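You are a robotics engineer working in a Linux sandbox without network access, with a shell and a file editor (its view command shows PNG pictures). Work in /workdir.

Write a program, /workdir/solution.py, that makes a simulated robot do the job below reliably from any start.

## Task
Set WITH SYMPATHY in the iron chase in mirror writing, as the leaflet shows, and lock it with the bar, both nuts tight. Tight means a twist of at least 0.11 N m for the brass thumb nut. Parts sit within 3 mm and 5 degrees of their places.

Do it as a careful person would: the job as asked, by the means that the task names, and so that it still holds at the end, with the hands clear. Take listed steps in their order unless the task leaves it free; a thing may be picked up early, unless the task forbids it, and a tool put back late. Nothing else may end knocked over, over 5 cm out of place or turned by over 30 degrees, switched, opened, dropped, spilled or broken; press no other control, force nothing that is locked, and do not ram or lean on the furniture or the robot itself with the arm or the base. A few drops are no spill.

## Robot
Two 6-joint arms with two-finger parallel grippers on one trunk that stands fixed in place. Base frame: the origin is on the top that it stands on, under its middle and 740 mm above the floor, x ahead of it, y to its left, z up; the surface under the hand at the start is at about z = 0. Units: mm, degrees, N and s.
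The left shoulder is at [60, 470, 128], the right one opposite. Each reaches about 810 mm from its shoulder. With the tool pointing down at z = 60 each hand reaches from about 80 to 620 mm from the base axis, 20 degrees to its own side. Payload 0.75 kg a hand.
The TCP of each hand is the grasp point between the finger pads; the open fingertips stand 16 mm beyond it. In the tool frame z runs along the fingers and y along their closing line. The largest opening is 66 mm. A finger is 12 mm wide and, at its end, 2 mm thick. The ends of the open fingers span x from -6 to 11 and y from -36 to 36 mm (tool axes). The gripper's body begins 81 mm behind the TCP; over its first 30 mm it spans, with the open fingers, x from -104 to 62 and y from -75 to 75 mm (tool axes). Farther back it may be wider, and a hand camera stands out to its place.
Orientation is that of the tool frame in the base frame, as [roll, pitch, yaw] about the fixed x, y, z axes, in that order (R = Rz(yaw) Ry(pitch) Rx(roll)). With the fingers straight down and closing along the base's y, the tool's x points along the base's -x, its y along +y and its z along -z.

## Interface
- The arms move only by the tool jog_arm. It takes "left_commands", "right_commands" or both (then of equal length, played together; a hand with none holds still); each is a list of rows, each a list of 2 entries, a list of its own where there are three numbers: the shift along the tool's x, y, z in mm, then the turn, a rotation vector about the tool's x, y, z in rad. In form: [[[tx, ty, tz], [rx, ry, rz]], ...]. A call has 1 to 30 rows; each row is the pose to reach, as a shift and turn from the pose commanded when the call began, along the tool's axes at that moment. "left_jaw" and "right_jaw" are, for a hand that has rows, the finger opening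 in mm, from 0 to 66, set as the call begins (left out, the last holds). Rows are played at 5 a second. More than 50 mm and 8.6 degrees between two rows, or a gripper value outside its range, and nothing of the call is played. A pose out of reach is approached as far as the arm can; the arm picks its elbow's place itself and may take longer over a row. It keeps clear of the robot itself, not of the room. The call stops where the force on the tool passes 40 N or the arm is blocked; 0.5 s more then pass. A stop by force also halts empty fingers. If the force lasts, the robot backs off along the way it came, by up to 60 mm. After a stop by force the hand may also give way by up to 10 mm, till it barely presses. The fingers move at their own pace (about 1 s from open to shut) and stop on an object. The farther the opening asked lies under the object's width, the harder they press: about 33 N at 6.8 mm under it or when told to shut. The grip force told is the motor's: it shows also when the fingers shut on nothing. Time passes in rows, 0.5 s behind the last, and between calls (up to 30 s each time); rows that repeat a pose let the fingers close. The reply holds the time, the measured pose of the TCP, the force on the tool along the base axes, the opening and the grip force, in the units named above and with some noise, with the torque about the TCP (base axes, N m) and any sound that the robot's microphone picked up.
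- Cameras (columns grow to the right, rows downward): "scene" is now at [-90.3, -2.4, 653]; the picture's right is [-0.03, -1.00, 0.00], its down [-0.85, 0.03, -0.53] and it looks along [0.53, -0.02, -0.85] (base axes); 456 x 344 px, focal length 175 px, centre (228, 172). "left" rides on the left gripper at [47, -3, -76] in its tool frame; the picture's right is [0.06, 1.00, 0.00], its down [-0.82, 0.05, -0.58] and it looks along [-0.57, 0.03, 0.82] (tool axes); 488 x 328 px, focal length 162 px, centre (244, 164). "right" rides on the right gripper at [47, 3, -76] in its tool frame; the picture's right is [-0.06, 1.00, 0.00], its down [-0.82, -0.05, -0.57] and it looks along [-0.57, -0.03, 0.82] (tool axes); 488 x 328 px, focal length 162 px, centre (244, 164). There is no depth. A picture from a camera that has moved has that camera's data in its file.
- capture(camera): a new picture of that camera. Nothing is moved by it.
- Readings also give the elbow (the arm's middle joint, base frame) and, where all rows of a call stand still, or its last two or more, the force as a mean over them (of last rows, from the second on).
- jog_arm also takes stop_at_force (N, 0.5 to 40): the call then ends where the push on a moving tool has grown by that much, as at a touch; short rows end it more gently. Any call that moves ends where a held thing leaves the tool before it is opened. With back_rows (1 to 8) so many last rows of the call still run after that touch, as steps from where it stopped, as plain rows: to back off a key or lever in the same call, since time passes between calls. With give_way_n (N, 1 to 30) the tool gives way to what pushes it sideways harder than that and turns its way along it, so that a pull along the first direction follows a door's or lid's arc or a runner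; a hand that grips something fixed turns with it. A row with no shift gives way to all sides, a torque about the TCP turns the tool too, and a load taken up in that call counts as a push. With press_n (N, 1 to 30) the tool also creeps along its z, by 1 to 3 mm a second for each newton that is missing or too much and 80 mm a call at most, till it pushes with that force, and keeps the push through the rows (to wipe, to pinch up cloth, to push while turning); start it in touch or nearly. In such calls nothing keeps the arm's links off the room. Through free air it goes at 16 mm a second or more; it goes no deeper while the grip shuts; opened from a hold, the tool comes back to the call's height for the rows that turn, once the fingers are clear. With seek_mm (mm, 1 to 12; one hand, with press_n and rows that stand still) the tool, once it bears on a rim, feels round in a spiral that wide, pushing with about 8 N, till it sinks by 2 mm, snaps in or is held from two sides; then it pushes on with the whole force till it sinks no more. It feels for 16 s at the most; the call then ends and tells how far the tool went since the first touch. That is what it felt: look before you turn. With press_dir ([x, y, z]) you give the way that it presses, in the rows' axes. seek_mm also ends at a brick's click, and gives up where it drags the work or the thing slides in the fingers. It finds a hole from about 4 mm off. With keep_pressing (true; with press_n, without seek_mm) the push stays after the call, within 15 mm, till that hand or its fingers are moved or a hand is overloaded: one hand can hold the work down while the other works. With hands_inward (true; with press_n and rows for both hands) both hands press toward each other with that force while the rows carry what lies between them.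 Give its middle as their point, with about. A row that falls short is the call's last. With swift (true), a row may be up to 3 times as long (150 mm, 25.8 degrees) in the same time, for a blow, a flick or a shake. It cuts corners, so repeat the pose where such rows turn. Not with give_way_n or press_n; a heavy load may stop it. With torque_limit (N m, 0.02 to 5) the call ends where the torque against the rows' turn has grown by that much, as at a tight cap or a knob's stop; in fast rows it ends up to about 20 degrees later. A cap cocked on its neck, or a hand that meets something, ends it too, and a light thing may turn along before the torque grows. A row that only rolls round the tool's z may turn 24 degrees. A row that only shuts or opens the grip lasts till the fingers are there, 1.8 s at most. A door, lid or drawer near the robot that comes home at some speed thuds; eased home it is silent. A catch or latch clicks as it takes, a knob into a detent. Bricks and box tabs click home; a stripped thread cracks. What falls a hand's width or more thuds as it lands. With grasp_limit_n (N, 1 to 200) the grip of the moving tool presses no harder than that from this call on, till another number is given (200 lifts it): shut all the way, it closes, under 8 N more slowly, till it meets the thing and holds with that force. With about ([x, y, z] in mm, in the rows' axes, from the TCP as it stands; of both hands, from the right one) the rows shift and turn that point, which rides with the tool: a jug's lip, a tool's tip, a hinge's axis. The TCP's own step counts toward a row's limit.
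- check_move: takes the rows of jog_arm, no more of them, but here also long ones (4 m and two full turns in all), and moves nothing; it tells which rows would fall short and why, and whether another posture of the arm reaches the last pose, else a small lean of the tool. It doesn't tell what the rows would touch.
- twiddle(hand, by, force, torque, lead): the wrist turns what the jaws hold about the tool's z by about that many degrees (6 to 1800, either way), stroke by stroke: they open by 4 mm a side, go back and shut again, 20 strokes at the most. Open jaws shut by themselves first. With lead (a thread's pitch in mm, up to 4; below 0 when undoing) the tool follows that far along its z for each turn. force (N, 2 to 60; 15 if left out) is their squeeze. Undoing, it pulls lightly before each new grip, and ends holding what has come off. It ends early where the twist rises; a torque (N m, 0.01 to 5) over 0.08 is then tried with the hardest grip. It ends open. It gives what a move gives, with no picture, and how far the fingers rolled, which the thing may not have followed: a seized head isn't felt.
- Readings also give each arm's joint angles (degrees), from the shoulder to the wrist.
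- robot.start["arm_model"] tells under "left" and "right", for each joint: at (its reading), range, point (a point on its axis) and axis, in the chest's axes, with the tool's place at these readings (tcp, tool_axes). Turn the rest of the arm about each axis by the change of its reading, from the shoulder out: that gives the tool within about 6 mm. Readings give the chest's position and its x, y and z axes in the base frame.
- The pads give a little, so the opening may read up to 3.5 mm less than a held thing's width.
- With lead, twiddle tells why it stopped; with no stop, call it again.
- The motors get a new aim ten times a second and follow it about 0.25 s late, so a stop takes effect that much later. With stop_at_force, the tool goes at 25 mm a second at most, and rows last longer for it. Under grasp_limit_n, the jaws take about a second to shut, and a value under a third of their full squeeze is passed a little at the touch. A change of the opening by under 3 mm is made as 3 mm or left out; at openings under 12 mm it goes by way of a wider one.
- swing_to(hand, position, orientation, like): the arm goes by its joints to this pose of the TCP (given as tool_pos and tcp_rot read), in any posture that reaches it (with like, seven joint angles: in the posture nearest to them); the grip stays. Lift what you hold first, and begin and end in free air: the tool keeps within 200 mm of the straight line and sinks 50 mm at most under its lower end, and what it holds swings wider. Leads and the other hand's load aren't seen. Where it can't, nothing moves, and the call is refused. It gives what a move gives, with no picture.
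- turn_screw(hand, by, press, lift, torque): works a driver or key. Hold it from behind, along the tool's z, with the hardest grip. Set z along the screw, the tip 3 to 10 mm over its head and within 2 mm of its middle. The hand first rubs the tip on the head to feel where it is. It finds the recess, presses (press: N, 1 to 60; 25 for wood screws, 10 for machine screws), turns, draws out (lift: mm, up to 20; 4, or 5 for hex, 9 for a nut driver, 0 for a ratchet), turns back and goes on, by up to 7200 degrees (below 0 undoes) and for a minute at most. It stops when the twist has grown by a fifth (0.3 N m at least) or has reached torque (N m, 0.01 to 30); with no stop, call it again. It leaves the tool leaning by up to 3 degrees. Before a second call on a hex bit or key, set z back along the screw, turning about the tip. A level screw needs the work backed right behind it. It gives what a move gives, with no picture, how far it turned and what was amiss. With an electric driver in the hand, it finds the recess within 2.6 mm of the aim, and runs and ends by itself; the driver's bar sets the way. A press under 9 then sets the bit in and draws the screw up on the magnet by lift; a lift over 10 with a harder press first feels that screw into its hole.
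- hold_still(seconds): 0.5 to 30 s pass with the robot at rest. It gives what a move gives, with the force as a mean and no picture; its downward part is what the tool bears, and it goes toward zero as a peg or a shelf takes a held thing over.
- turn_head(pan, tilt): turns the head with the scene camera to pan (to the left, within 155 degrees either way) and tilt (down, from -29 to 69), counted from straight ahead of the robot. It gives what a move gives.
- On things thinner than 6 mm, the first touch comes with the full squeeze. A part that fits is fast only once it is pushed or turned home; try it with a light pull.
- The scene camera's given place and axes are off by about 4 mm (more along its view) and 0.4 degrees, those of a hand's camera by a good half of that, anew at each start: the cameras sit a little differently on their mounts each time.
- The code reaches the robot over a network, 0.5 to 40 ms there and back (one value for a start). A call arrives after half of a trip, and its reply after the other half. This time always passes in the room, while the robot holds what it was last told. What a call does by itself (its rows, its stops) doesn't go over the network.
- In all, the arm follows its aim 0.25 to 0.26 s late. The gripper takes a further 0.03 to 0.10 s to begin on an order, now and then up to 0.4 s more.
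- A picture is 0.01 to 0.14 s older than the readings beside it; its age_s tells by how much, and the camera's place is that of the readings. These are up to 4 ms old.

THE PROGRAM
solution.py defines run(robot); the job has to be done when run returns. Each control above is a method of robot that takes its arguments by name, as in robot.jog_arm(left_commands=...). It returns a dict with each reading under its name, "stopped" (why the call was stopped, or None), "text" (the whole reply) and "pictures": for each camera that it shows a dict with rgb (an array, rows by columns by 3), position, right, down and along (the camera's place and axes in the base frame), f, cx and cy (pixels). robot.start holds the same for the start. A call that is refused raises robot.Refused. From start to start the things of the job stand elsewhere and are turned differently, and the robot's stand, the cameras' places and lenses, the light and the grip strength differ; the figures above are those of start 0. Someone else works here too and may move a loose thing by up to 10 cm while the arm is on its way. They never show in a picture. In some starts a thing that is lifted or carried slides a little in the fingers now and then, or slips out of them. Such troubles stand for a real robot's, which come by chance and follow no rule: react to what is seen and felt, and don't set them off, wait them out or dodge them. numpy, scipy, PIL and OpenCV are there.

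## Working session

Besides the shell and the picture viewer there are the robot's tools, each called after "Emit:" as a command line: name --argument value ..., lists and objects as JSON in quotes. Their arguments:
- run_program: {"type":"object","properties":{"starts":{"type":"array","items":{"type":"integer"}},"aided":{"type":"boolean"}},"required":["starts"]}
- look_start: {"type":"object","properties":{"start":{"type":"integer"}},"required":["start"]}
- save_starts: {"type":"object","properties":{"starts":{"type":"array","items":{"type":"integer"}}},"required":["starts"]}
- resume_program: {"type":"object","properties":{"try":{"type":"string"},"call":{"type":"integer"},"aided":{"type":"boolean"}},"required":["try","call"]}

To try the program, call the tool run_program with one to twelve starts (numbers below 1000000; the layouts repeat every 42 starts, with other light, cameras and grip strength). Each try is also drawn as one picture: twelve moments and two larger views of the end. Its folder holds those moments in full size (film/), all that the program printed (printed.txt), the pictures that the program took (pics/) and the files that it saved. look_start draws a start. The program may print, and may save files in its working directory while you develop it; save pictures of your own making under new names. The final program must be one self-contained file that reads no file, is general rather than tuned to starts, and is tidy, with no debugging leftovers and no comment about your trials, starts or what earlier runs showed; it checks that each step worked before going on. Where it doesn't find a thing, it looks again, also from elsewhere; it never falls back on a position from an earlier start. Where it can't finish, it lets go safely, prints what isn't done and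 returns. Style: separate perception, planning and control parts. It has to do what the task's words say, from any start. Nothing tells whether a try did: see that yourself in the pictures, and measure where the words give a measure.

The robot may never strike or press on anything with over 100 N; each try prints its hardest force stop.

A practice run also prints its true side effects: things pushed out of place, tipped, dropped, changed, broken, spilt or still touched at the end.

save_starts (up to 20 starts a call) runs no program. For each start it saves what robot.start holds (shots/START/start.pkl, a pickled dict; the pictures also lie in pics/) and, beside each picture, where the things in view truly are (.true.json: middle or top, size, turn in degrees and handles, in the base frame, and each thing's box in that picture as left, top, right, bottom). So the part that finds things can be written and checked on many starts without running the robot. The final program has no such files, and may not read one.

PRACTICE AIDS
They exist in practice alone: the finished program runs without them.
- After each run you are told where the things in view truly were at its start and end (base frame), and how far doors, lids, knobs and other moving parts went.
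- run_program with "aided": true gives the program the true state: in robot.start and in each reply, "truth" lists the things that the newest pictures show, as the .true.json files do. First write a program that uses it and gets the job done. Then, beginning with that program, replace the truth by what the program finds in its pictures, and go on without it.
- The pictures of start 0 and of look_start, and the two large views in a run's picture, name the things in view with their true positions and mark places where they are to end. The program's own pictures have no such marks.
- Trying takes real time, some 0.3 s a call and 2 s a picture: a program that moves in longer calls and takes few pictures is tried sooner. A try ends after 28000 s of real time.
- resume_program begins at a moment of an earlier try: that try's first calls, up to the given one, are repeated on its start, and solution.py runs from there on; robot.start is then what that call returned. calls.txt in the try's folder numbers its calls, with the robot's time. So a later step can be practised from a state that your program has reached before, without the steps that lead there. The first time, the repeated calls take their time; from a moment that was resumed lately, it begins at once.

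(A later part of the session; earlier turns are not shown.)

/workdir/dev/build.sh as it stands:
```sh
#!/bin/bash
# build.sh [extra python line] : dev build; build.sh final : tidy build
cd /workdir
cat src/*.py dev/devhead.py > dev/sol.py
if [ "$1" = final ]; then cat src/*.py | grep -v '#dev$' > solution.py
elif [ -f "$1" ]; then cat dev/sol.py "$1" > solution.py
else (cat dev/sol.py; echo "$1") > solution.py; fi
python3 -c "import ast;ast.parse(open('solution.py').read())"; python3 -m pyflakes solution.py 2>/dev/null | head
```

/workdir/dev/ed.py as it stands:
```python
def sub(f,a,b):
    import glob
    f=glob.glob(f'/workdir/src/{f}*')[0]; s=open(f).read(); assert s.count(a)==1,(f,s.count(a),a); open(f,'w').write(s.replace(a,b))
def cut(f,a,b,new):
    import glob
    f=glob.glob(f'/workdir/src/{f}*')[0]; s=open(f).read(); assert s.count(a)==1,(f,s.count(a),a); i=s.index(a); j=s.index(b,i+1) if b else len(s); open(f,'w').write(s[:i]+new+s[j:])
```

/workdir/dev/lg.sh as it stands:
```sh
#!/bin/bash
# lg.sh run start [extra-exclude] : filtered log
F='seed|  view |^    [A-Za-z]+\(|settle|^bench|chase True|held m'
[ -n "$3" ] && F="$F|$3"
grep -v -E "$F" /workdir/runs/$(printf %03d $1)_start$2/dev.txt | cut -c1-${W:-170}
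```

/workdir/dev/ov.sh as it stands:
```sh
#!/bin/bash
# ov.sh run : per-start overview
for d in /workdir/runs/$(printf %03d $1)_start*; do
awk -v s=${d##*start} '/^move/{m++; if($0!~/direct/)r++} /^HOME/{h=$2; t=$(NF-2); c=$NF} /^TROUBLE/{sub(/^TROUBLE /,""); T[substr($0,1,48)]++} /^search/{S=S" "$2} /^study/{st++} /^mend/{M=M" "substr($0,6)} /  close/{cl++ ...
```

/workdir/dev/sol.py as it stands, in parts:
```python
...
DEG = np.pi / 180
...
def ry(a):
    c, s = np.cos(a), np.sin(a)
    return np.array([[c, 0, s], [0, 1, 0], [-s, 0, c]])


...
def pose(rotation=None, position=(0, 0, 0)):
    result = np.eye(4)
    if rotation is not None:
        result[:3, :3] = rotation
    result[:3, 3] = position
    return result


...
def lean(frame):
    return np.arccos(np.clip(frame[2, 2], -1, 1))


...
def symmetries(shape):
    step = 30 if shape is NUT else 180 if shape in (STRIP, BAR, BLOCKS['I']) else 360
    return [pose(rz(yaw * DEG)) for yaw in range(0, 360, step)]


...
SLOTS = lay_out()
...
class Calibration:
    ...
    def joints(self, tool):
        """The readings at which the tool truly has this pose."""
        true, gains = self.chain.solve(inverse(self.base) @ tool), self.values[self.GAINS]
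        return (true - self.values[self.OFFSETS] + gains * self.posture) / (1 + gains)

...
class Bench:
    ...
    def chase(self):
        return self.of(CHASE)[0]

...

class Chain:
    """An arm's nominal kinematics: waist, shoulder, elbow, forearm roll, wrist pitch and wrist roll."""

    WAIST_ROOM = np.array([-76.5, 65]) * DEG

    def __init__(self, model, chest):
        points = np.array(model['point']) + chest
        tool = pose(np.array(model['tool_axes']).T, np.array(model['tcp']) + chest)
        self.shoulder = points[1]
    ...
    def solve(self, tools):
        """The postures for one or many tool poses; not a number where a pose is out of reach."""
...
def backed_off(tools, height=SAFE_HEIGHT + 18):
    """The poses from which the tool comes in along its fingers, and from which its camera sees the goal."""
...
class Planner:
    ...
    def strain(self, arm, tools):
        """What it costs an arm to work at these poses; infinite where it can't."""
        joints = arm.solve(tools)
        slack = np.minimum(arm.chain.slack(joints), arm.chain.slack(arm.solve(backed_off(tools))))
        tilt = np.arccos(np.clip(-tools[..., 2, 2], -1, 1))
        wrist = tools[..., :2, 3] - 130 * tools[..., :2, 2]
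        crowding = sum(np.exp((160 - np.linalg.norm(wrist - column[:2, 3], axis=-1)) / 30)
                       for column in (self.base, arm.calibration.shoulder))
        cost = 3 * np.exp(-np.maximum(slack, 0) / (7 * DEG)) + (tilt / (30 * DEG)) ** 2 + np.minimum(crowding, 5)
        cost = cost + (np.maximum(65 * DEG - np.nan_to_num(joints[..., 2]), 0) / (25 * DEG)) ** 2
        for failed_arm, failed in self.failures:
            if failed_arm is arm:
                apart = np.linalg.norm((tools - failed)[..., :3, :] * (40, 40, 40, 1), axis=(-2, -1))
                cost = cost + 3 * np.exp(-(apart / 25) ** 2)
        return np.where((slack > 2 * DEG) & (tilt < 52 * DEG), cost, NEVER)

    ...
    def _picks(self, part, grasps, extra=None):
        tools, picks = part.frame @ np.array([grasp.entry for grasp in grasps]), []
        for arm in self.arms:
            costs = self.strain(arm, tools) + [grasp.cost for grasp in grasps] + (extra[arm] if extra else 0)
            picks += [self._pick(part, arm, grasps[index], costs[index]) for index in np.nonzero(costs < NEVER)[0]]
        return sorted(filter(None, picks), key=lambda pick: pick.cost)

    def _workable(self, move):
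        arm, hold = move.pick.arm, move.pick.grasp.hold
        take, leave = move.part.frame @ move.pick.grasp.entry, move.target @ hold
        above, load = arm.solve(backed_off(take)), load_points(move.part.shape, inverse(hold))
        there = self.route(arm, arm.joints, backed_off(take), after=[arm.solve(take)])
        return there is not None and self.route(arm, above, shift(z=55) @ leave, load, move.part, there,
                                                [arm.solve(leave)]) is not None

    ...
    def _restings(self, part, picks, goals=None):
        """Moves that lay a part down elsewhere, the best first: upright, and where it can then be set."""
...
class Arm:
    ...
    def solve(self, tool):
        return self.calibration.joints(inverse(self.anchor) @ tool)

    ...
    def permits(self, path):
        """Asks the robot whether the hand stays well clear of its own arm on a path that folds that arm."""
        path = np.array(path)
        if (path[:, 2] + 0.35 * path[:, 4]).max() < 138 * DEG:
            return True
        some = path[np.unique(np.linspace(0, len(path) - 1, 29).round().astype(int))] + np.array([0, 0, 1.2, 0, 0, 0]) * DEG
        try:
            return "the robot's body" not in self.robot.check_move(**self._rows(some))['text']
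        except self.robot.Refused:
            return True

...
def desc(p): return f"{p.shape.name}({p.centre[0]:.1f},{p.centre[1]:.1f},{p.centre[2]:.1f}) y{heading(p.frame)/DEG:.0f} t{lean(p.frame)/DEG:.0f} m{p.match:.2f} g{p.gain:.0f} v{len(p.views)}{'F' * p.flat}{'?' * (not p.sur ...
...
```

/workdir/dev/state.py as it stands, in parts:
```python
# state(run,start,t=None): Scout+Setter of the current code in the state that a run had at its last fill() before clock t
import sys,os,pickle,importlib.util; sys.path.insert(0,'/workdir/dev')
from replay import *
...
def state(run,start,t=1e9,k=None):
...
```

```bash
cd /workdir; python3 - <<'E'
import sys; sys.path.insert(0,'/workdir/dev')
from ed import *
sub('50','''class Chain:''','''def folding(joints):
    """How far postures curl the hand in toward the arm's own column, which it meets at about 158 degrees."""
    return joints[..., 2] + 0.35 * joints[..., 4]


class Chain:''')
sub('70','''        if (path[:, 2] + 0.35 * path[:, 4]).max() < 138 * DEG:''','''        if folding(path).max() < 142 * DEG:''')
sub('60','''        joints = arm.solve(tools)
        slack = np.minimum(arm.chain.slack(joints), arm.chain.slack(arm.solve(backed_off(tools))))
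''','''        joints, above = arm.solve(tools), arm.solve(backed_off(tools))
        slack = np.minimum(arm.chain.slack(joints), arm.chain.slack(above))
''')
sub('60','''        for failed_arm, failed in self.failures:''','''        cost = cost + np.exp((np.maximum(folding(joints), folding(above)) - 155 * DEG) / (2 * DEG))
        for failed_arm, failed in self.failures:''')
E
dev/build.sh; cat > tmp/e5.py <<'E'
import sys,time,collections; sys.path.insert(0,'/workdir/dev')
from state import *
sc,st=state(35,145,k=2); P=sc.planner
W=[p for p in sc.bench.parts if p.shape.name=='W'][0]; print(sol.desc(W))
slot=sol.SLOTS[1]; goals=[sc.bench.chase.frame@slot.frame@t for t in sol.symmetries(slot.shape)]
for gs in (sol.carrying_grasps,sol.awkward_grasps):
  picks=P._picks(W,gs(W.shape))[:120]
  for m in list(P._restings(W,picks,goals))[:40:4]:
    p=m.pick;t=W.frame@p.grasp.entry; j=p.arm.solve(t)/DEG; j2=p.arm.solve(sol.backed_off(t))/DEG
    print('  ',p.arm.name,round(p.cost,1),round(m.cost,1),'tilt',round(sol.lean(t@pose(ry(np.pi)))/DEG),j.round(0),round(j[2]+.35*j[4]),round(j2[2]+.35*j2[4]),P._workable(m),round(sol.lean(m.rest)/DEG))
E
python3 tmp/e5.py
```

```text
W(-151.2,263.1,18.8) y-47 t23 m0.78 g0 v0
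   left 5.5 9.1 tilt 36 [ 39.  10. 133. -18.  70.  12.] 158 154 True 0
   left 5.5 9.2 tilt 36 [ 39.  10. 133. -18.  70.  12.] 158 154 True 0
   left 5.5 9.2 tilt 36 [ 39.  10. 133. -18.  70.  12.] 158 154 True 0
   left 41.0 43.8 tilt 36 [-25.   5. 139.  23.  67.  -4.] 162 159 True 90
   left 41.0 43.9 tilt 36 [-25.   5. 139.  23.  67.  -4.] 162 159 True 90
   left 41.0 43.9 tilt 36 [-25.   5. 139.  23.  67.  -4.] 162 159 True 90
   left 5.6 7.8 tilt 45 [  39.   17.  129.  -17.   77. -168.] 156 151 True 90
   left 5.6 7.8 tilt 45 [  39.   17.  129.  -17.   77. -168.] 156 151 True 90
   left 5.6 7.8 tilt 45 [  39.   17.  129.  -17.   77. -168.] 156 151 True 90
   left 5.2 8.8 tilt 36 [ 39.  11. 132. -18.  70.  12.] 157 153 True 0
   left 5.2 8.9 tilt 36 [ 39.  11. 132. -18.  70.  12.] 157 153 True 0
   left 5.2 8.9 tilt 36 [ 39.  11. 132. -18.  70.  12.] 157 153 True 0
   left 7.1 9.4 tilt 41 [-11.  15. 130.  13.  74.   9.] 155 151 True 90
   left 7.1 9.4 tilt 41 [-11.  15. 130.  13.  74.   9.] 155 151 True 90
   left 7.1 9.4 tilt 41 [-11.  15. 130.  13.  74.   9.] 155 151 True 90
   left 5.1 7.3 tilt 45 [ 39.  18. 126. -16.  79.  12.] 154 149 True 90
   left 5.1 7.3 tilt 45 [ 39.  18. 126. -16.  79.  12.] 154 149 True 90
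   left 5.1 7.4 tilt 45 [ 39.  18. 126. -16.  79.  12.] 154 149 True 90
```

```bash
cd /workdir; dev/build.sh; cp -r src tmp/src_036
```

```text
(no output)
```

Emit:
run_program --starts '[145,175,180,181,182,183,184,187,168,169,170,171]' --aided true

```text
start 145: the program ran to its end; ended at 1154 s after 1109 calls; force stops 0; side effects: none; picture: runs/036_start145/film.png
truly, at the start (base frame, mm): iron chase middle [298.0, 235.0, 26.0], turned -90.0 degrees; butterfly block middle [254.0, -64.0, 23.0], turned 103.0 degrees; letter w block middle [189.0, 498.0, 19.0], turned -48.0 degrees; letter i block middle [441.0, 193.0, 23.0], turned -96.0 degrees; letter t block middle [429.0, 501.0, 23.0], turned 140.0 degrees; letter h block middle [170.0, -133.0, 12.0], turned 150.0 degrees; butterfly block middle [148.0, 610.0, 12.0], turned 54.0 degrees; letter s block middle [180.0, 290.0, 9.0], turned 177.0 degrees; letter y block middle [429.0, -114.0, 23.0], turned -49.0 degrees; letter m block middle [398.0, 352.0, 23.0], turned -2.0 degrees; letter p block middle [164.0, 103.0, 12.0], turned -108.0 degrees; letter a block middle [283.0, 605.0, 23.0], turned 71.0 degrees; letter t block middle [320.0, -3.0, 23.0], turned -126.0 degrees; letter h block middle [269.0, 434.0, 23.0], turned -176.0 degrees; letter y block middle [230.0, -178.0, 18.0], turned 139.0 degrees; spacing strip middle [433.0, 600.0, 18.0], turned 11.0 degrees
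truly, at the end (base frame, mm): iron chase middle [298.0, 235.0, 26.0], turned -90.0 degrees; butterfly block middle [335.0, 171.0, 29.0], turned -90.0 degrees; letter w block middle [335.0, 207.0, 29.0], turned -90.0 degrees; letter i block middle [335.0, 228.0, 29.0], turned 90.0 degrees; letter t block middle [335.0, 243.0, 29.0], turned -90.0 degrees; letter h block middle [291.0, 288.0, 29.0], turned -90.0 degrees; butterfly block middle [335.0, 297.0, 29.0], turned -90.0 degrees; letter s block middle [291.0, 158.0, 29.0], turned -90.0 degrees; letter y block middle [291.0, 177.0, 29.0], turned -90.0 degrees; letter m block middle [291.0, 201.0, 29.0], turned -90.0 degrees; letter p block middle [291.0, 225.0, 29.0], turned -90.0 degrees; letter a block middle [291.0, 246.0, 29.0], turned -90.0 degrees; letter t block middle [291.0, 267.0, 29.0], turned -90.0 degrees; letter h block middle [335.0, 264.0, 29.0], turned -90.0 degrees; letter y block middle [291.0, 309.0, 29.0], turned -90.0 degrees; spacing strip middle [313.0, 234.0, 24.0], turned 90.0 degrees
Set and locked.

start 175: the program ran to its end; ended at 1323 s after 1249 calls; force stops 0; side effects: none; picture: runs/036_start175/film.png
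truly, at the start (base frame, mm): iron chase middle [298.0, 135.0, 26.0], turned -90.0 degrees; butterfly block middle [157.0, -108.0, 12.0], turned -42.0 degrees; letter w block middle [189.0, 438.0, 19.0], turned -130.0 degrees; letter i block middle [471.0, 132.0, 23.0], turned 26.0 degrees; letter t block middle [432.0, 299.0, 23.0], turned -29.0 degrees; letter h block middle [172.0, 7.0, 11.0], turned 25.0 degrees; butterfly block middle [303.0, 555.0, 12.0], turned -10.0 degrees; letter s block middle [273.0, 268.0, 23.0], turned 158.0 degrees; letter y block middle [441.0, -96.0, 23.0], turned -23.0 degrees; letter m block middle [206.0, 331.0, 23.0], turned 6.0 degrees; letter p block middle [210.0, -294.0, 10.0], turned 104.0 degrees; letter a block middle [202.0, 522.0, 23.0], turned 149.0 degrees; letter t block middle [427.0, -198.0, 23.0], turned -37.0 degrees; letter h block middle [170.0, 212.0, 15.0], turned 87.0 degrees; letter y block middle [274.0, -195.0, 23.0], turned -62.0 degrees; spacing strip middle [443.0, 384.0, 18.0], turned 175.0 degrees
truly, at the end (base frame, mm): iron chase middle [298.0, 134.0, 26.0], turned -90.0 degrees; butterfly block middle [336.0, 198.0, 29.0], turned -90.0 degrees; letter w block middle [336.0, 107.0, 29.0], turned -90.0 degrees; letter i block middle [336.0, 127.0, 29.0], turned -90.0 degrees; letter t block middle [336.0, 143.0, 29.0], turned -90.0 degrees; letter h block middle [336.0, 163.0, 29.0], turned -90.0 degrees; butterfly block middle [336.0, 70.0, 29.0], turned -90.0 degrees; letter s block middle [291.0, 57.0, 29.0], turned -90.0 degrees; letter y block middle [291.0, 210.0, 29.0], turned -90.0 degrees; letter m block middle [291.0, 100.0, 29.0], turned -90.0 degrees; letter p block middle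 [291.0, 124.0, 29.0], turned -90.0 degrees; letter a block middle [291.0, 146.0, 29.0], turned -90.0 degrees; letter t block middle [291.0, 167.0, 29.0], turned -90.0 degrees; letter h block middle [291.0, 188.0, 29.0], turned -90.0 degrees; letter y block middle [291.0, 76.0, 29.0], turned -90.0 degrees; spacing strip middle [313.0, 133.0, 24.0], turned -90.0 degrees
Set and locked.

start 180: the program ran to its end; ended at 1171 s after 916 calls; force stops 0; side effects: none; picture: runs/036_start180/film.png
truly, at the start (base frame, mm): iron chase middle [297.0, 35.0, 26.0], turned -90.0 degrees; butterfly block middle [182.0, 1.0, 18.0], turned -37.0 degrees; letter w block middle [284.0, 327.0, 23.0], turned -4.0 degrees; letter i block middle [450.0, 56.0, 23.0], turned 161.0 degrees; letter t block middle [410.0, 177.0, 23.0], turned 34.0 degrees; letter h block middle [168.0, -220.0, 12.0], turned 107.0 degrees; butterfly block middle [269.0, 467.0, 12.0], turned 15.0 degrees; letter s block middle [327.0, 309.0, 23.0], turned -29.0 degrees; letter y block middle [419.0, -343.0, 23.0], turned -42.0 degrees; letter m block middle [168.0, 195.0, 15.0], turned -76.0 degrees; letter p block middle [183.0, -53.0, 17.0], turned 72.0 degrees; letter a block middle [170.0, 349.0, 12.0], turned 68.0 degrees; letter t block middle [435.0, -282.0, 23.0], turned 134.0 degrees; letter h block middle [215.0, 295.0, 23.0], turned -133.0 degrees; letter y block middle [217.0, -140.0, 23.0], turned 55.0 degrees; spacing strip middle [400.0, 364.0, 18.0], turned -78.0 degrees
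truly, at the end (base frame, mm): iron chase middle [298.0, 35.0, 26.0], turned -90.0 degrees; butterfly block middle [336.0, 99.0, 29.0], turned -90.0 degrees; letter w block middle [335.0, 8.0, 29.0], turned -90.0 degrees; letter i block middle [335.0, 28.0, 29.0], turned 90.0 degrees; letter t block middle [335.0, 44.0, 29.0], turned -90.0 degrees; letter h block middle [291.0, 88.0, 29.0], turned -90.0 degrees; butterfly block middle [335.0, -29.0, 29.0], turned -90.0 degrees; letter s block middle [291.0, -42.0, 29.0], turned -90.0 degrees; letter y block middle [291.0, -23.0, 29.0], turned -90.0 degrees; letter m block middle [291.0, 1.0, 29.0], turned -90.0 degrees; letter p block middle [291.0, 25.0, 29.0], turned -91.0 degrees; letter a block middle [291.0, 47.0, 29.0], turned -90.0 degrees; letter t block middle [291.0, 68.0, 29.0], turned -90.0 degrees; letter h block middle [335.0, 64.0, 29.0], turned -90.0 degrees; letter y block middle [292.0, 110.0, 29.0], turned -90.0 degrees; spacing strip middle [313.0, 34.0, 24.0], turned 90.0 degrees
Set and locked.

start 181: the program ran to its end; ended at 1493 s after 1215 calls; force stops 0; side effects: none; picture: runs/036_start181/film.png
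truly, at the start (base frame, mm): iron chase middle [298.0, 35.0, 26.0], turned -90.0 degrees; butterfly block middle [179.0, -154.0, 18.0], turned -57.0 degrees; letter w block middle [188.0, 310.0, 18.0], turned -174.0 degrees; letter i block middle [310.0, -151.0, 23.0], turned -96.0 degrees; letter t block middle [168.0, 200.0, 10.0], turned 143.0 degrees; letter h block middle [158.0, -232.0, 12.0], turned 60.0 degrees; butterfly block middle [181.0, 388.0, 18.0], turned -128.0 degrees; letter s block middle [301.0, 165.0, 23.0], turned -110.0 degrees; letter y block middle [467.0, -240.0, 23.0], turned 71.0 degrees; letter m block middle [306.0, 210.0, 23.0], turned -73.0 degrees; letter p block middle [251.0, -396.0, 10.0], turned 102.0 degrees; letter a block middle [249.0, 425.0, 23.0], turned -17.0 degrees; letter t block middle [312.0, -332.0, 23.0], turned -67.0 degrees; letter h block middle [176.0, 102.0, 11.0], turned 24.0 degrees; letter y block middle [187.0, -347.0, 18.0], turned 46.0 degrees; spacing strip middle [444.0, 314.0, 18.0], turned -88.0 degrees
truly, at the end (base frame, mm): iron chase middle [296.0, 37.0, 26.0], turned -91.0 degrees; butterfly block middle [332.0, -28.0, 29.0], turned -91.0 degrees; letter w block middle [333.0, 9.0, 29.0], turned -91.0 degrees; letter i block middle [333.0, 29.0, 29.0], turned -91.0 degrees; letter t block middle [290.0, 69.0, 29.0], turned -91.0 degrees; letter h block middle [334.0, 65.0, 29.0], turned -91.0 degrees; butterfly block middle [334.0, 99.0, 29.0], turned -91.0 degrees; letter s block middle [288.0, -41.0, 29.0], turned -91.0 degrees; letter y block middle [291.0, 111.0, 29.0], turned -91.0 degrees; letter m block middle [289.0, 3.0, 29.0], turned -91.0 degrees; letter p block middle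 [289.0, 27.0, 29.0], turned -91.0 degrees; letter a block middle [289.0, 48.0, 29.0], turned -91.0 degrees; letter t block middle [334.0, 45.0, 29.0], turned -91.0 degrees; letter h block middle [290.0, 90.0, 29.0], turned -91.0 degrees; letter y block middle [288.0, -21.0, 29.0], turned -91.0 degrees; spacing strip middle [311.0, 36.0, 24.0], turned 89.0 degrees
Set and locked.

start 182: the program ran to its end; ended at 1012 s after 844 calls; force stops 0; side effects: none; picture: runs/036_start182/film.png
truly, at the start (base frame, mm): iron chase middle [298.0, 35.0, 26.0], turned -90.0 degrees; butterfly block middle [182.0, -143.0, 18.0], turned -162.0 degrees; letter w block middle [189.0, 311.0, 19.0], turned 127.0 degrees; letter i block middle [409.0, -181.0, 23.0], turned -32.0 degrees; letter t block middle [268.0, 302.0, 23.0], turned 71.0 degrees; letter h block middle [158.0, -363.0, 12.0], turned 111.0 degrees; butterfly block middle [313.0, 419.0, 23.0], turned 25.0 degrees; letter s block middle [215.0, 247.0, 23.0], turned -76.0 degrees; letter y block middle [425.0, -251.0, 23.0], turned 137.0 degrees; letter m block middle [432.0, 229.0, 23.0], turned -125.0 degrees; letter p block middle [278.0, -313.0, 23.0], turned -10.0 degrees; letter a block middle [240.0, 451.0, 17.0], turned -159.0 degrees; letter t block middle [514.0, -244.0, 10.0], turned -149.0 degrees; letter h block middle [328.0, 271.0, 23.0], turned 7.0 degrees; letter y block middle [227.0, -308.0, 23.0], turned 52.0 degrees; spacing strip middle [400.0, 378.0, 18.0], turned -94.0 degrees
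truly, at the end (base frame, mm): iron chase middle [298.0, 35.0, 26.0], turned -90.0 degrees; butterfly block middle [335.0, 97.0, 29.0], turned -90.0 degrees; letter w block middle [335.0, 8.0, 29.0], turned -90.0 degrees; letter i block middle [335.0, 28.0, 29.0], turned 90.0 degrees; letter t block middle [335.0, 44.0, 29.0], turned -90.0 degrees; letter h block middle [158.0, -363.0, 12.0], turned 111.0 degrees; butterfly block middle [335.0, -29.0, 29.0], turned -90.0 degrees; letter s block middle [290.0, -43.0, 29.0], turned -90.0 degrees; letter y block middle [291.0, -23.0, 29.0], turned -90.0 degrees; letter m block middle [291.0, 1.0, 29.0], turned -90.0 degrees; letter p block middle [291.0, 24.0, 29.0], turned -90.0 degrees; letter a block middle [291.0, 46.0, 29.0], turned -90.0 degrees; letter t block middle [514.0, -244.0, 10.0], turned -149.0 degrees; letter h block middle [335.0, 64.0, 29.0], turned -90.0 degrees; letter y block middle [227.0, -308.0, 23.0], turned 52.0 degrees; spacing strip middle [313.0, 35.0, 24.0], turned 90.0 degrees
Stopped: the T could not be set
Not in place: T, H, Y, strip, bar, nut, nut

start 183: the program ran to its end; ended at 1113 s after 866 calls; force stops 0; side effects: none; picture: runs/036_start183/film.png
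truly, at the start (base frame, mm): iron chase middle [297.0, 135.0, 26.0], turned -90.0 degrees; butterfly block middle [173.0, 13.0, 15.0], turned 87.0 degrees; letter w block middle [264.0, 444.0, 23.0], turned 130.0 degrees; letter i block middle [338.0, -68.0, 23.0], turned -85.0 degrees; letter t block middle [332.0, 312.0, 23.0], turned -126.0 degrees; letter h block middle [150.0, 47.0, 12.0], turned 179.0 degrees; butterfly block middle [266.0, 549.0, 19.0], turned 58.0 degrees; letter s block middle [237.0, 376.0, 23.0], turned -52.0 degrees; letter y block middle [434.0, -159.0, 23.0], turned -126.0 degrees; letter m block middle [434.0, 365.0, 23.0], turned 90.0 degrees; letter p block middle [158.0, 106.0, 12.0], turned -20.0 degrees; letter a block middle [202.0, 460.0, 23.0], turned 175.0 degrees; letter t block middle [321.0, -243.0, 23.0], turned 114.0 degrees; letter h block middle [253.0, 331.0, 23.0], turned 116.0 degrees; letter y block middle [244.0, -179.0, 23.0], turned 105.0 degrees; spacing strip middle [410.0, 517.0, 18.0], turned 176.0 degrees
truly, at the end (base frame, mm): iron chase middle [298.0, 135.0, 26.0], turned -90.0 degrees; butterfly block middle [336.0, 198.0, 29.0], turned -90.0 degrees; letter w block middle [335.0, 108.0, 29.0], turned -90.0 degrees; letter i block middle [335.0, 128.0, 29.0], turned -90.0 degrees; letter t block middle [335.0, 144.0, 29.0], turned -90.0 degrees; letter h block middle [291.0, 188.0, 29.0], turned -90.0 degrees; butterfly block middle [335.0, 71.0, 29.0], turned -90.0 degrees; letter s block middle [291.0, 58.0, 29.0], turned -90.0 degrees; letter y block middle [291.0, 77.0, 29.0], turned -90.0 degrees; letter m block middle [291.0, 101.0, 29.0], turned -90.0 degrees; letter p block middle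 [291.0, 125.0, 29.0], turned -90.0 degrees; letter a block middle [291.0, 146.0, 29.0], turned -90.0 degrees; letter t block middle [291.0, 167.0, 29.0], turned -90.0 degrees; letter h block middle [335.0, 164.0, 29.0], turned -90.0 degrees; letter y block middle [292.0, 209.0, 29.0], turned -90.0 degrees; spacing strip middle [313.0, 134.0, 24.0], turned -90.0 degrees
Set and locked.

start 184: the program ran to its end; ended at 1026 s after 857 calls; force stops 0; side effects: none; picture: runs/036_start184/film.png
truly, at the start (base frame, mm): iron chase middle [297.0, 35.0, 26.0], turned -90.0 degrees; butterfly block middle [261.0, -382.0, 17.0], turned 3.0 degrees; letter w block middle [245.0, 324.0, 23.0], turned -91.0 degrees; letter i block middle [464.0, -63.0, 23.0], turned -135.0 degrees; letter t block middle [423.0, 280.0, 23.0], turned 82.0 degrees; letter h block middle [175.0, -311.0, 12.0], turned 104.0 degrees; butterfly block middle [298.0, 424.0, 23.0], turned -122.0 degrees; letter s block middle [202.0, 273.0, 23.0], turned -162.0 degrees; letter y block middle [368.0, -391.0, 11.0], turned -64.0 degrees; letter m block middle [317.0, 190.0, 23.0], turned -123.0 degrees; letter p block middle [157.0, 6.0, 12.0], turned 144.0 degrees; letter a block middle [211.0, 401.0, 23.0], turned -105.0 degrees; letter t block middle [315.0, -300.0, 23.0], turned 139.0 degrees; letter h block middle [327.0, 281.0, 23.0], turned -118.0 degrees; letter y block middle [214.0, -223.0, 23.0], turned 3.0 degrees; spacing strip middle [363.0, 351.0, 18.0], turned 179.0 degrees
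truly, at the end (base frame, mm): iron chase middle [297.0, 35.0, 26.0], turned -90.0 degrees; butterfly block middle [335.0, 98.0, 29.0], turned -90.0 degrees; letter w block middle [335.0, 8.0, 29.0], turned -90.0 degrees; letter i block middle [335.0, 28.0, 29.0], turned -90.0 degrees; letter t block middle [291.0, 67.0, 29.0], turned -90.0 degrees; letter h block middle [291.0, 88.0, 29.0], turned -90.0 degrees; butterfly block middle [335.0, -29.0, 29.0], turned -90.0 degrees; letter s block middle [291.0, -42.0, 29.0], turned -90.0 degrees; letter y block middle [291.0, 110.0, 29.0], turned -90.0 degrees; letter m block middle [291.0, 1.0, 29.0], turned -90.0 degrees; letter p block middle [291.0, 25.0, 29.0], turned -90.0 degrees; letter a block middle [291.0, 46.0, 29.0], turned -90.0 degrees; letter t block middle [335.0, 44.0, 29.0], turned -90.0 degrees; letter h block middle [335.0, 64.0, 29.0], turned -90.0 degrees; letter y block middle [291.0, -23.0, 29.0], turned -90.0 degrees; spacing strip middle [313.0, 34.0, 24.0], turned -90.0 degrees
Set and locked.

start 187: the program ran to its end; ended at 1015 s after 963 calls; force stops 1, the hardest at 48 N; side effects: none; picture: runs/036_start187/film.png
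truly, at the start (base frame, mm): iron chase middle [297.0, 235.0, 26.0], turned -90.0 degrees; butterfly block middle [254.0, -64.0, 23.0], turned 103.0 degrees; letter w block middle [189.0, 498.0, 19.0], turned -48.0 degrees; letter i block middle [441.0, 193.0, 23.0], turned -96.0 degrees; letter t block middle [429.0, 501.0, 23.0], turned 140.0 degrees; letter h block middle [170.0, -133.0, 12.0], turned 150.0 degrees; butterfly block middle [148.0, 610.0, 12.0], turned 54.0 degrees; letter s block middle [180.0, 290.0, 9.0], turned 177.0 degrees; letter y block middle [429.0, -114.0, 23.0], turned -49.0 degrees; letter m block middle [398.0, 352.0, 23.0], turned -1.0 degrees; letter p block middle [164.0, 103.0, 12.0], turned -107.0 degrees; letter a block middle [283.0, 605.0, 23.0], turned 71.0 degrees; letter t block middle [320.0, -3.0, 23.0], turned -126.0 degrees; letter h block middle [269.0, 434.0, 23.0], turned -176.0 degrees; letter y block middle [230.0, -178.0, 18.0], turned 139.0 degrees; spacing strip middle [433.0, 600.0, 18.0], turned 11.0 degrees
truly, at the end (base frame, mm): iron chase middle [298.0, 235.0, 26.0], turned -90.0 degrees; butterfly block middle [335.0, 171.0, 29.0], turned -90.0 degrees; letter w block middle [335.0, 208.0, 29.0], turned -90.0 degrees; letter i block middle [335.0, 228.0, 29.0], turned 90.0 degrees; letter t block middle [291.0, 267.0, 29.0], turned -90.0 degrees; letter h block middle [291.0, 288.0, 29.0], turned -90.0 degrees; butterfly block middle [336.0, 298.0, 29.0], turned -90.0 degrees; letter s block middle [291.0, 158.0, 29.0], turned -90.0 degrees; letter y block middle [291.0, 177.0, 29.0], turned -90.0 degrees; letter m block middle [291.0, 201.0, 29.0], turned -90.0 degrees; letter p block middle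 [291.0, 225.0, 29.0], turned -90.0 degrees; letter a block middle [291.0, 246.0, 29.0], turned -90.0 degrees; letter t block middle [335.0, 244.0, 29.0], turned -90.0 degrees; letter h block middle [335.0, 264.0, 29.0], turned -90.0 degrees; letter y block middle [292.0, 309.0, 29.0], turned -90.0 degrees; spacing strip middle [313.0, 234.0, 24.0], turned 90.0 degrees
Set and locked.

start 168: the program ran to its end; ended at 947 s after 718 calls; force stops 0; side effects: none; picture: runs/036_start168/film.png
truly, at the start (base frame, mm): iron chase middle [297.0, 35.0, 26.0], turned -90.0 degrees; butterfly block middle [219.0, -358.0, 23.0], turned -98.0 degrees; letter w block middle [169.0, 309.0, 12.0], turned 58.0 degrees; letter i block middle [366.0, -172.0, 23.0], turned -158.0 degrees; letter t block middle [304.0, 192.0, 23.0], turned 179.0 degrees; letter h block middle [236.0, -108.0, 23.0], turned -139.0 degrees; butterfly block middle [264.0, 457.0, 18.0], turned -118.0 degrees; letter s block middle [218.0, 183.0, 23.0], turned 167.0 degrees; letter y block middle [338.0, -239.0, 23.0], turned 2.0 degrees; letter m block middle [201.0, 124.0, 23.0], turned 168.0 degrees; letter p block middle [158.0, -366.0, 12.0], turned -95.0 degrees; letter a block middle [266.0, 375.0, 23.0], turned 10.0 degrees; letter t block middle [464.0, -191.0, 23.0], turned 59.0 degrees; letter h block middle [431.0, 168.0, 23.0], turned -179.0 degrees; letter y block middle [158.0, -75.0, 12.0], turned -166.0 degrees; spacing strip middle [422.0, 315.0, 18.0], turned -123.0 degrees
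truly, at the end (base frame, mm): iron chase middle [297.0, 36.0, 26.0], turned -90.0 degrees; butterfly block middle [334.0, -28.0, 29.0], turned -90.0 degrees; letter w block middle [334.0, 9.0, 29.0], turned -90.0 degrees; letter i block middle [335.0, 29.0, 29.0], turned 90.0 degrees; letter t block middle [335.0, 45.0, 29.0], turned -90.0 degrees; letter h block middle [291.0, 89.0, 29.0], turned -90.0 degrees; butterfly block middle [335.0, 100.0, 29.0], turned -90.0 degrees; letter s block middle [290.0, -41.0, 29.0], turned -90.0 degrees; letter y block middle [290.0, -21.0, 29.0], turned -90.0 degrees; letter m block middle [290.0, 3.0, 29.0], turned -90.0 degrees; letter p block middle [291.0, 26.0, 29.0], turned -90.0 degrees; letter a block middle [291.0, 48.0, 29.0], turned -90.0 degrees; letter t block middle [291.0, 69.0, 29.0], turned -90.0 degrees; letter h block middle [335.0, 65.0, 29.0], turned -90.0 degrees; letter y block middle [291.0, 112.0, 29.0], turned -90.0 degrees; spacing strip middle [313.0, 36.0, 24.0], turned -90.0 degrees
Set and locked.

start 169: the program ran to its end; ended at 1352 s after 1165 calls; force stops 0; side effects: none; picture: runs/036_start169/film.png
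truly, at the start (base frame, mm): iron chase middle [298.0, 35.0, 26.0], turned -90.0 degrees; butterfly block middle [155.0, -265.0, 12.0], turned -42.0 degrees; letter w block middle [158.0, 322.0, 12.0], turned -112.0 degrees; letter i block middle [281.0, -116.0, 23.0], turned 146.0 degrees; letter t block middle [436.0, 175.0, 23.0], turned 101.0 degrees; letter h block middle [171.0, -319.0, 11.0], turned -2.0 degrees; butterfly block middle [293.0, 360.0, 23.0], turned 80.0 degrees; letter s block middle [289.0, 253.0, 23.0], turned 91.0 degrees; letter y block middle [296.0, -229.0, 23.0], turned -162.0 degrees; letter m block middle [342.0, 307.0, 23.0], turned -170.0 degrees; letter p block middle [151.0, 23.0, 12.0], turned -172.0 degrees; letter a block middle [238.0, 454.0, 12.0], turned -22.0 degrees; letter t block middle [447.0, -250.0, 23.0], turned 76.0 degrees; letter h block middle [226.0, 245.0, 23.0], turned 53.0 degrees; letter y block middle [181.0, -147.0, 12.0], turned 69.0 degrees; spacing strip middle [462.0, 312.0, 18.0], turned -146.0 degrees
truly, at the end (base frame, mm): iron chase middle [297.0, 34.0, 26.0], turned -90.0 degrees; butterfly block middle [335.0, -30.0, 29.0], turned -90.0 degrees; letter w block middle [335.0, 7.0, 29.0], turned -90.0 degrees; letter i block middle [335.0, 28.0, 29.0], turned 90.0 degrees; letter t block middle [335.0, 43.0, 29.0], turned -90.0 degrees; letter h block middle [290.0, 88.0, 29.0], turned -90.0 degrees; butterfly block middle [335.0, 97.0, 29.0], turned -90.0 degrees; letter s block middle [291.0, -43.0, 29.0], turned -90.0 degrees; letter y block middle [291.0, -23.0, 29.0], turned -90.0 degrees; letter m block middle [291.0, 1.0, 29.0], turned -90.0 degrees; letter p block middle [291.0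, 25.0, 29.0], turned -91.0 degrees; letter a block middle [291.0, 47.0, 29.0], turned -90.0 degrees; letter t block middle [291.0, 68.0, 29.0], turned -90.0 degrees; letter h block middle [335.0, 64.0, 29.0], turned -90.0 degrees; letter y block middle [291.0, 110.0, 29.0], turned -90.0 degrees; spacing strip middle [313.0, 34.0, 24.0], turned -90.0 degrees
Set and locked.

start 170: the program ran to its end; ended at 1077 s after 860 calls; force stops 0; side effects: none; picture: runs/036_start170/film.png
truly, at the start (base frame, mm): iron chase middle [297.0, 85.0, 26.0], turned -90.0 degrees; butterfly block middle [225.0, -70.0, 23.0], turned 57.0 degrees; letter w block middle [189.0, 371.0, 19.0], turned 113.0 degrees; letter i block middle [346.0, -82.0, 23.0], turned -171.0 degrees; letter t block middle [431.0, 324.0, 23.0], turned -94.0 degrees; letter h block middle [154.0, -67.0, 12.0], turned 143.0 degrees; butterfly block middle [180.0, 437.0, 12.0], turned 88.0 degrees; letter s block middle [284.0, 234.0, 23.0], turned -26.0 degrees; letter y block middle [292.0, -233.0, 23.0], turned -156.0 degrees; letter m block middle [334.0, 274.0, 23.0], turned -79.0 degrees; letter p block middle [170.0, -245.0, 12.0], turned 84.0 degrees; letter a block middle [187.0, 507.0, 12.0], turned -6.0 degrees; letter t block middle [502.0, -168.0, 10.0], turned 4.0 degrees; letter h block middle [218.0, 292.0, 23.0], turned -161.0 degrees; letter y block middle [248.0, -345.0, 11.0], turned 39.0 degrees; spacing strip middle [381.0, 435.0, 18.0], turned -111.0 degrees
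truly, at the end (base frame, mm): iron chase middle [298.0, 84.0, 26.0], turned -90.0 degrees; butterfly block middle [336.0, 20.0, 29.0], turned -90.0 degrees; letter w block middle [336.0, 57.0, 29.0], turned -90.0 degrees; letter i block middle [336.0, 77.0, 29.0], turned 90.0 degrees; letter t block middle [336.0, 93.0, 29.0], turned -90.0 degrees; letter h block middle [292.0, 137.0, 29.0], turned -90.0 degrees; butterfly block middle [336.0, 147.0, 29.0], turned -90.0 degrees; letter s block middle [292.0, 7.0, 29.0], turned -90.0 degrees; letter y block middle [292.0, 26.0, 29.0], turned -90.0 degrees; letter m block middle [292.0, 50.0, 29.0], turned -90.0 degrees; letter p block middle [292.0, 74.0, 29.0], turned -90.0 degrees; letter a block middle [292.0, 96.0, 29.0], turned -90.0 degrees; letter t block middle [292.0, 117.0, 29.0], turned -90.0 degrees; letter h block middle [336.0, 113.0, 29.0], turned -90.0 degrees; letter y block middle [292.0, 159.0, 29.0], turned -90.0 degrees; spacing strip middle [314.0, 83.0, 24.0], turned -90.0 degrees
Set and locked.

start 171: the program ran to its end; ended at 1132 s after 935 calls; force stops 0; side effects: none; picture: runs/036_start171/film.png
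truly, at the start (base frame, mm): iron chase middle [298.0, 235.0, 26.0], turned -90.0 degrees; butterfly block middle [148.0, 52.0, 12.0], turned 97.0 degrees; letter w block middle [310.0, 524.0, 23.0], turned -154.0 degrees; letter i block middle [451.0, 120.0, 23.0], turned -4.0 degrees; letter t block middle [377.0, 407.0, 23.0], turned 56.0 degrees; letter h block middle [246.0, -158.0, 23.0], turned 116.0 degrees; butterfly block middle [167.0, 581.0, 12.0], turned 138.0 degrees; letter s block middle [210.0, 405.0, 23.0], turned 103.0 degrees; letter y block middle [326.0, -138.0, 23.0], turned -127.0 degrees; letter m block middle [434.0, 445.0, 23.0], turned 145.0 degrees; letter p block middle [164.0, -113.0, 12.0], turned -6.0 degrees; letter a block middle [236.0, 619.0, 23.0], turned 0.0 degrees; letter t block middle [422.0, -40.0, 23.0], turned 51.0 degrees; letter h block middle [189.0, 478.0, 18.0], turned 121.0 degrees; letter y block middle [166.0, -19.0, 12.0], turned -4.0 degrees; spacing strip middle [383.0, 613.0, 18.0], turned 168.0 degrees
truly, at the end (base frame, mm): iron chase middle [298.0, 235.0, 26.0], turned -90.0 degrees; butterfly block middle [335.0, 170.0, 29.0], turned -90.0 degrees; letter w block middle [335.0, 207.0, 29.0], turned -90.0 degrees; letter i block middle [335.0, 228.0, 29.0], turned -90.0 degrees; letter t block middle [335.0, 243.0, 29.0], turned -90.0 degrees; letter h block middle [335.0, 264.0, 29.0], turned -90.0 degrees; butterfly block middle [335.0, 297.0, 29.0], turned -90.0 degrees; letter s block middle [291.0, 157.0, 29.0], turned -90.0 degrees; letter y block middle [291.0, 309.0, 29.0], turned -90.0 degrees; letter m block middle [291.0, 201.0, 29.0], turned -90.0 degrees; letter p block middle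 [291.0, 224.0, 29.0], turned -90.0 degrees; letter a block middle [291.0, 246.0, 29.0], turned -90.0 degrees; letter t block middle [291.0, 267.0, 29.0], turned -90.0 degrees; letter h block middle [291.0, 287.0, 29.0], turned -90.0 degrees; letter y block middle [291.0, 177.0, 29.0], turned -90.0 degrees; spacing strip middle [313.0, 234.0, 24.0], turned -90.0 degrees
Set and locked.
```

```bash
cd /workdir; dev/ov.sh 36; W=150 dev/lg.sh 36 182 'view|bring|held|chase|at  |shut' | tail -120 | cut -c1-170 | head -70
```

```text
145 L19 home=18 t=1144 cpu=41 moves=29 relays=9 studies=8 close=0 pecks=3 mend [] [] [] search[ P H] | 1x the H was not where it had been seen | 1x the left arm was stopped: stopped in row 8 (left
168 L0 home=18 t=936 cpu=25 moves=21 relays=2 studies=0 close=0 pecks=5 mend [] search[]
169 L1 home=18 t=1340 cpu=46 moves=29 relays=9 studies=9 close=0 pecks=17 mend [] [] [] search[] | 1x the Y met something on its way
170 L2 home=18 t=1067 cpu=31 moves=26 relays=6 studies=2 close=0 pecks=6 mend [] search[ strip] | 1x the strip was not where it had been seen
171 L3 home=18 t=1123 cpu=31 moves=29 relays=9 studies=1 close=0 pecks=4 mend [] [] search[ butterfly] | 1x the left arm was stopped: stopped in row 3 (left
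175 L7 home=18 t=1313 cpu=47 moves=32 relays=12 studies=10 close=0 pecks=8 mend [] [] search[] | 1x the fingers did not get round a part | 1x no way was found to grip a part | 1x the strip does not lie flat in the chase
180 L12 home=18 t=1161 cpu=35 moves=28 relays=9 studies=5 close=0 pecks=4 mend [] search[ M] | 1x the M was not where it had been seen
181 L13 home=18 t=1475 cpu=55 moves=39 relays=19 studies=14 close=0 pecks=3 mend [] [] [] [] search[ Y H nut nut] | 2x the left arm was stopped: stopped in row 3 (left | 1x the right arm was stopped: stopped in row 6 (rig | 1x the left arm was stopped: stopped in row 5 (left
182 L14 home=11 t=884 cpu=43 moves=26 relays=7 studies=25 close=0 pecks=0 mend [3] [] [] [] search[ T A] | 1x the A was not where it had been seen | 1x the grip on the T failed | 1x the strip does not lie flat in the chase | 21x no way was found to grip a part | 1x the T was not where it had been seen
183 L15 home=18 t=1104 cpu=35 moves=23 relays=3 studies=5 close=0 pecks=9 mend [] [] search[] | 1x the bar does not go down
184 L16 home=18 t=1016 cpu=32 moves=25 relays=5 studies=3 close=0 pecks=3 mend [] [] search[ T] | 1x the left arm was stopped: stopped in row 14 (lef
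187 L19 home=18 t=1007 cpu=37 moves=25 relays=6 studies=2 close=0 pecks=3 mend [] search[] | 1x the W could not be laid down
TROUBLE the A was not where it had been seen
    home 0 butterfly(-4.7,-63.6,28.8) y-90 t0 m0.84 g91 v3F? l1.00 [-0.35  0.33 -0.  ] [-0.34  0.33  0.  ]
    home 1 W(-4.6,-27.2,28.8) y-90 t0 m0.69 g68 v3F? l1.29 [-0.23  0.02 -0.  ] [-0.22  0.03  0.  ]
    home 2 I(-4.6,-6.6,28.8) y-90 t0 m0.62 g28 v3F? l1.25 [-0.2   0.15 -0.  ] [-0.17  0.21  0.  ]
    home 3 T(-4.6,8.8,28.8) y-89 t0 m0.67 g43 v3F? l1.08 [-0.32 -0.06 -0.  ] [-0.11  0.27  0.  ]
    home 4 H(-4.6,29.4,28.8) y-90 t0 m0.68 g69 v3F? l1.14 [-0.24  0.12 -0.  ] [-0.09  0.33  0.  ]
    home 5 butterfly(-4.9,62.6,28.8) y-90 t0 m0.84 g118 v3F? l0.97 [-0.43  0.2  -0.  ] [-0.42  0.2   0.  ]
mend []
    rest strip(-26.9,1.2,23.7) y-0 t0 m0.68 g11 v1F [-0.17  1.98 -0.    0.   -0.   -0.11]
    push t 701.8 [-5.3 -3.8 17.4 -1.8 -0.5 -0.5] F [-1.1, 3.4, 19.6] o 54.7 0.0
    push t 703.9 [ 2.7 -7.6 17.5 -2.1 -0.5 -1.1] F [-4.5, 5.4, 17.1] o 55.5 0.0
    push t 706.2 [ 1.8 -6.7 17.1 -2.8 -1.2 -0.3] F [5.3, -5.9, 18.1] o 56.2 1.7
    rest strip(-26.6,-0.9,23.7) y0 t0 m0.70 g21 v1F [-0.14 -1.05 -0.    0.   -0.08  0.09]
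HOME 6 strip [-0.19 -1.09 -0.    0.   -0.08  0.09] t 708.7 cpu 39
move 7 M(-48.6,-34.0,28.8) y-90 t0 m0.70 g34 v1F left cost 1.6 open 41 tilt 0 roll 0 [ 46.  250.   22.5]
    pick 2.9707291350533946 M(-50.6,-35.7,28.8) y-89 t0 m0.75 g39 v0?
    at t 715.5 [ 0.5 -0.2  0.2  0.1 -0.1 -0. ] F [0.8, -1.6, 0.8] o 40.7 0.0
    down t 725.9 [-1.   0.7 -0.1  0.  -0.3  0. ] F [0.5, -0.9, 2.7] o 25.8 32.9
    rest M(44.9,250.8,22.5) y60 t0 m0.78 g46 v1F [-1.09  0.77  0.   -0.   -0.   -0.22]
move 7 A(-51.7,11.8,28.8) y-89 t0 m0.73 g175 v6F left cost 1.2 open 37 tilt 0 roll 0 [-46.  300.   22.5]
    pick 2.2626476024786135 A(-52.1,10.6,28.8) y-93 t0 m0.81 g39 v0?
    at t 736.5 [1.  0.1 0.2 0.2 0.1 0.3] F [-0.2, 0.0, 1.8] o 36.9 0.1
    down t 750.9 [ 0.4 -0.3 -0.1 -0.1 -0.2  0. ] F [0.7, -0.9, 1.6] o 21.7 33.3
    rest A(-46.1,299.6,22.5) y60 t0 m0.85 g42 v1F [-0.15 -0.41  0.    0.   -0.   -0.04]
move 7 S(-47.5,-198.6,22.5) y-30 t0 m0.80 g39 v1F right cost 0.5 open 44 tilt 0 roll 0 direct
    pick 0.6057831397115466 S(-47.0,-198.5,22.5) y-30 t0 m0.81 g39 v0?
    read True S(-47.3,-198.6,22.5) y-30 t0 m0.81 g76 v2F
    at t 762.2 [-0.2  0.8  2.   0.2 -0.1  0.1] F [0.4, 0.2, 1.3] o 43.7 0.1
    rest S(-49.6,-75.5,28.8) y-90 t0 m0.84 g42 v1F [-1.2   0.16  0.   -0.    0.    0.32]
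HOME 7 S [-1.27  1.67  0.   -0.    0.    0.32] t 783.4 cpu 41
move 8 Y(44.6,-249.9,22.5) y-60 t0 m0.83 g38 v1F right cost 0.5 open 44 tilt 0 roll 0 direct
    pick 0.1761844931291425 Y(44.7,-249.9,22.5) y-60 t0 m0.85 g39 v0?
    read True Y(44.7,-249.9,22.5) y-60 t0 m0.86 g77 v2F
    at t 788.1 [-0.4  1.   0.2  0.  -0.2  0.1] F [0.7, 0.6, 1.0] o 43.7 0.0
    rest Y(-49.3,-57.0,28.8) y-90 t0 m0.77 g32 v1F [-1.35 -0.09  0.   -0.   -0.    0.17]
HOME 8 Y [-1.03  0.68  0.   -0.   -0.    0.17] t 807.8 cpu 41
move 9 M(44.9,250.8,22.5) y60 t0 m0.78 g46 v1F left cost 0.6 open 44 tilt 0 roll 0 direct
    pick 0.3428756243013035 M(44.7,250.5,22.5) y60 t0 m0.78 g46 v0?
    read True M(44.8,250.6,22.5) y60 t0 m0.76 g86 v2F
    at t 815.8 [-0.   0.1 -0.6  0.1  0.   0.1] F [0.1, -0.3, 2.3] o 43.7 0.1
    rest M(-48.6,-33.8,28.8) y-90 t0 m0.70 g34 v1F [-0.83 -0.33  0.   -0.   -0.    0.12]
HOME 9 M [-0.26 -0.14  0.   -0.   -0.    0.12] t 835.8 cpu 42
move 10 P(-45.2,199.0,22.5) y-150 t0 m0.72 g30 v1F left cost 0.5 open 44 tilt 0 roll 0 direct
    pick 0.30394444984984664 P(-45.1,199.1,22.5) y-149 t0 m0.72 g30 v0?
    read True P(-45.2,199.0,22.5) y-150 t0 m0.72 g58 v2F
    at t 840.7 [-0.2  0.4  0.8 -0.2 -0.1  0. ] F [0.4, -1.5, 1.9] o 43.7 0.1
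    rest P(-48.8,-8.7,28.8) y-90 t0 m0.76 g29 v1F [-0.84  0.42  0.    0.01 -0.01 -0.37]
HOME 10 P [-0.43  1.62  0.    0.01 -0.01 -0.38] t 858.3 cpu 42
move 11 A(-46.1,299.6,22.5) y60 t0 m0.85 g42 v1F left cost 0.6 open 44 tilt 0 roll 0 direct
    pick 0.28136976976221023 A(-46.4,299.7,22.5) y60 t0 m0.87 g45 v0?
    read True A(-46.2,299.6,22.5) y60 t0 m0.87 g86 v2F
    at t 864.7 [ 0.2  0.2  0.9 -0.  -0.4  0.1] F [1.3, 0.7, 2.5] o 43.7 0.1
    rest A(-48.5,11.1,28.8) y-90 t0 m0.79 g33 v1F [-0.5   0.02 -0.    0.   -0.    0.05]
HOME 11 A [-0.16  0.1   0.    0.   -0.    0.05] t 884.6 cpu 43
study T(173.3,-278.3,9.4) y170 t90 m0.84 g243 v8F?
   -> T(173.3,-278.4,9.4) y162 t90 m0.85 g249 v8F? T(173.3,-278.4,9.4) y-19 t90 m0.85 g249 v8F?
TROUBLE no way was found to grip a part
study T(173.3,-278.4,9.4) y-19 t90 m0.85 g249 v8F?
   -> T(173.4,-278.2,9.4) y161 t90 m0.84 g253 v8F? T(173.4,-278.2,9.4) y161 t90 m0.84 g253 v8F?
TROUBLE no way was found to grip a part
study T(173.4,-278.2,9.4) y161 t90 m0.84 g253 v8F?
   -> T(173.3,-278.3,9.4) y-38 t90 m0.80 g211 v8F? T(173.2,-278.3,9.4) y-42 t90 m0.79 g210 v8F?
TROUBLE no way was found to grip a part
study T(173.3,-278.3,9.4) y-38 t90 m0.80 g211 v8F?
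   -> T(173.3,-278.3,9.4) y170 t90 m0.79 g198 v8F? T(173.3,-278.3,9.4) y165 t90 m0.79 g197 v8F?
TROUBLE no way was found to grip a part
study T(173.3,-278.3,9.4) y170 t90 m0.79 g198 v8F?
   -> T(173.3,-278.3,9.4) y150 t90 m0.80 g213 v8F? T(173.3,-278.3,9.4) y147 t90 m0.80 g213 v8F?
TROUBLE no way was found to grip a part
study T(173.3,-278.3,9.4) y150 t90 m0.80 g213 v8F?
```

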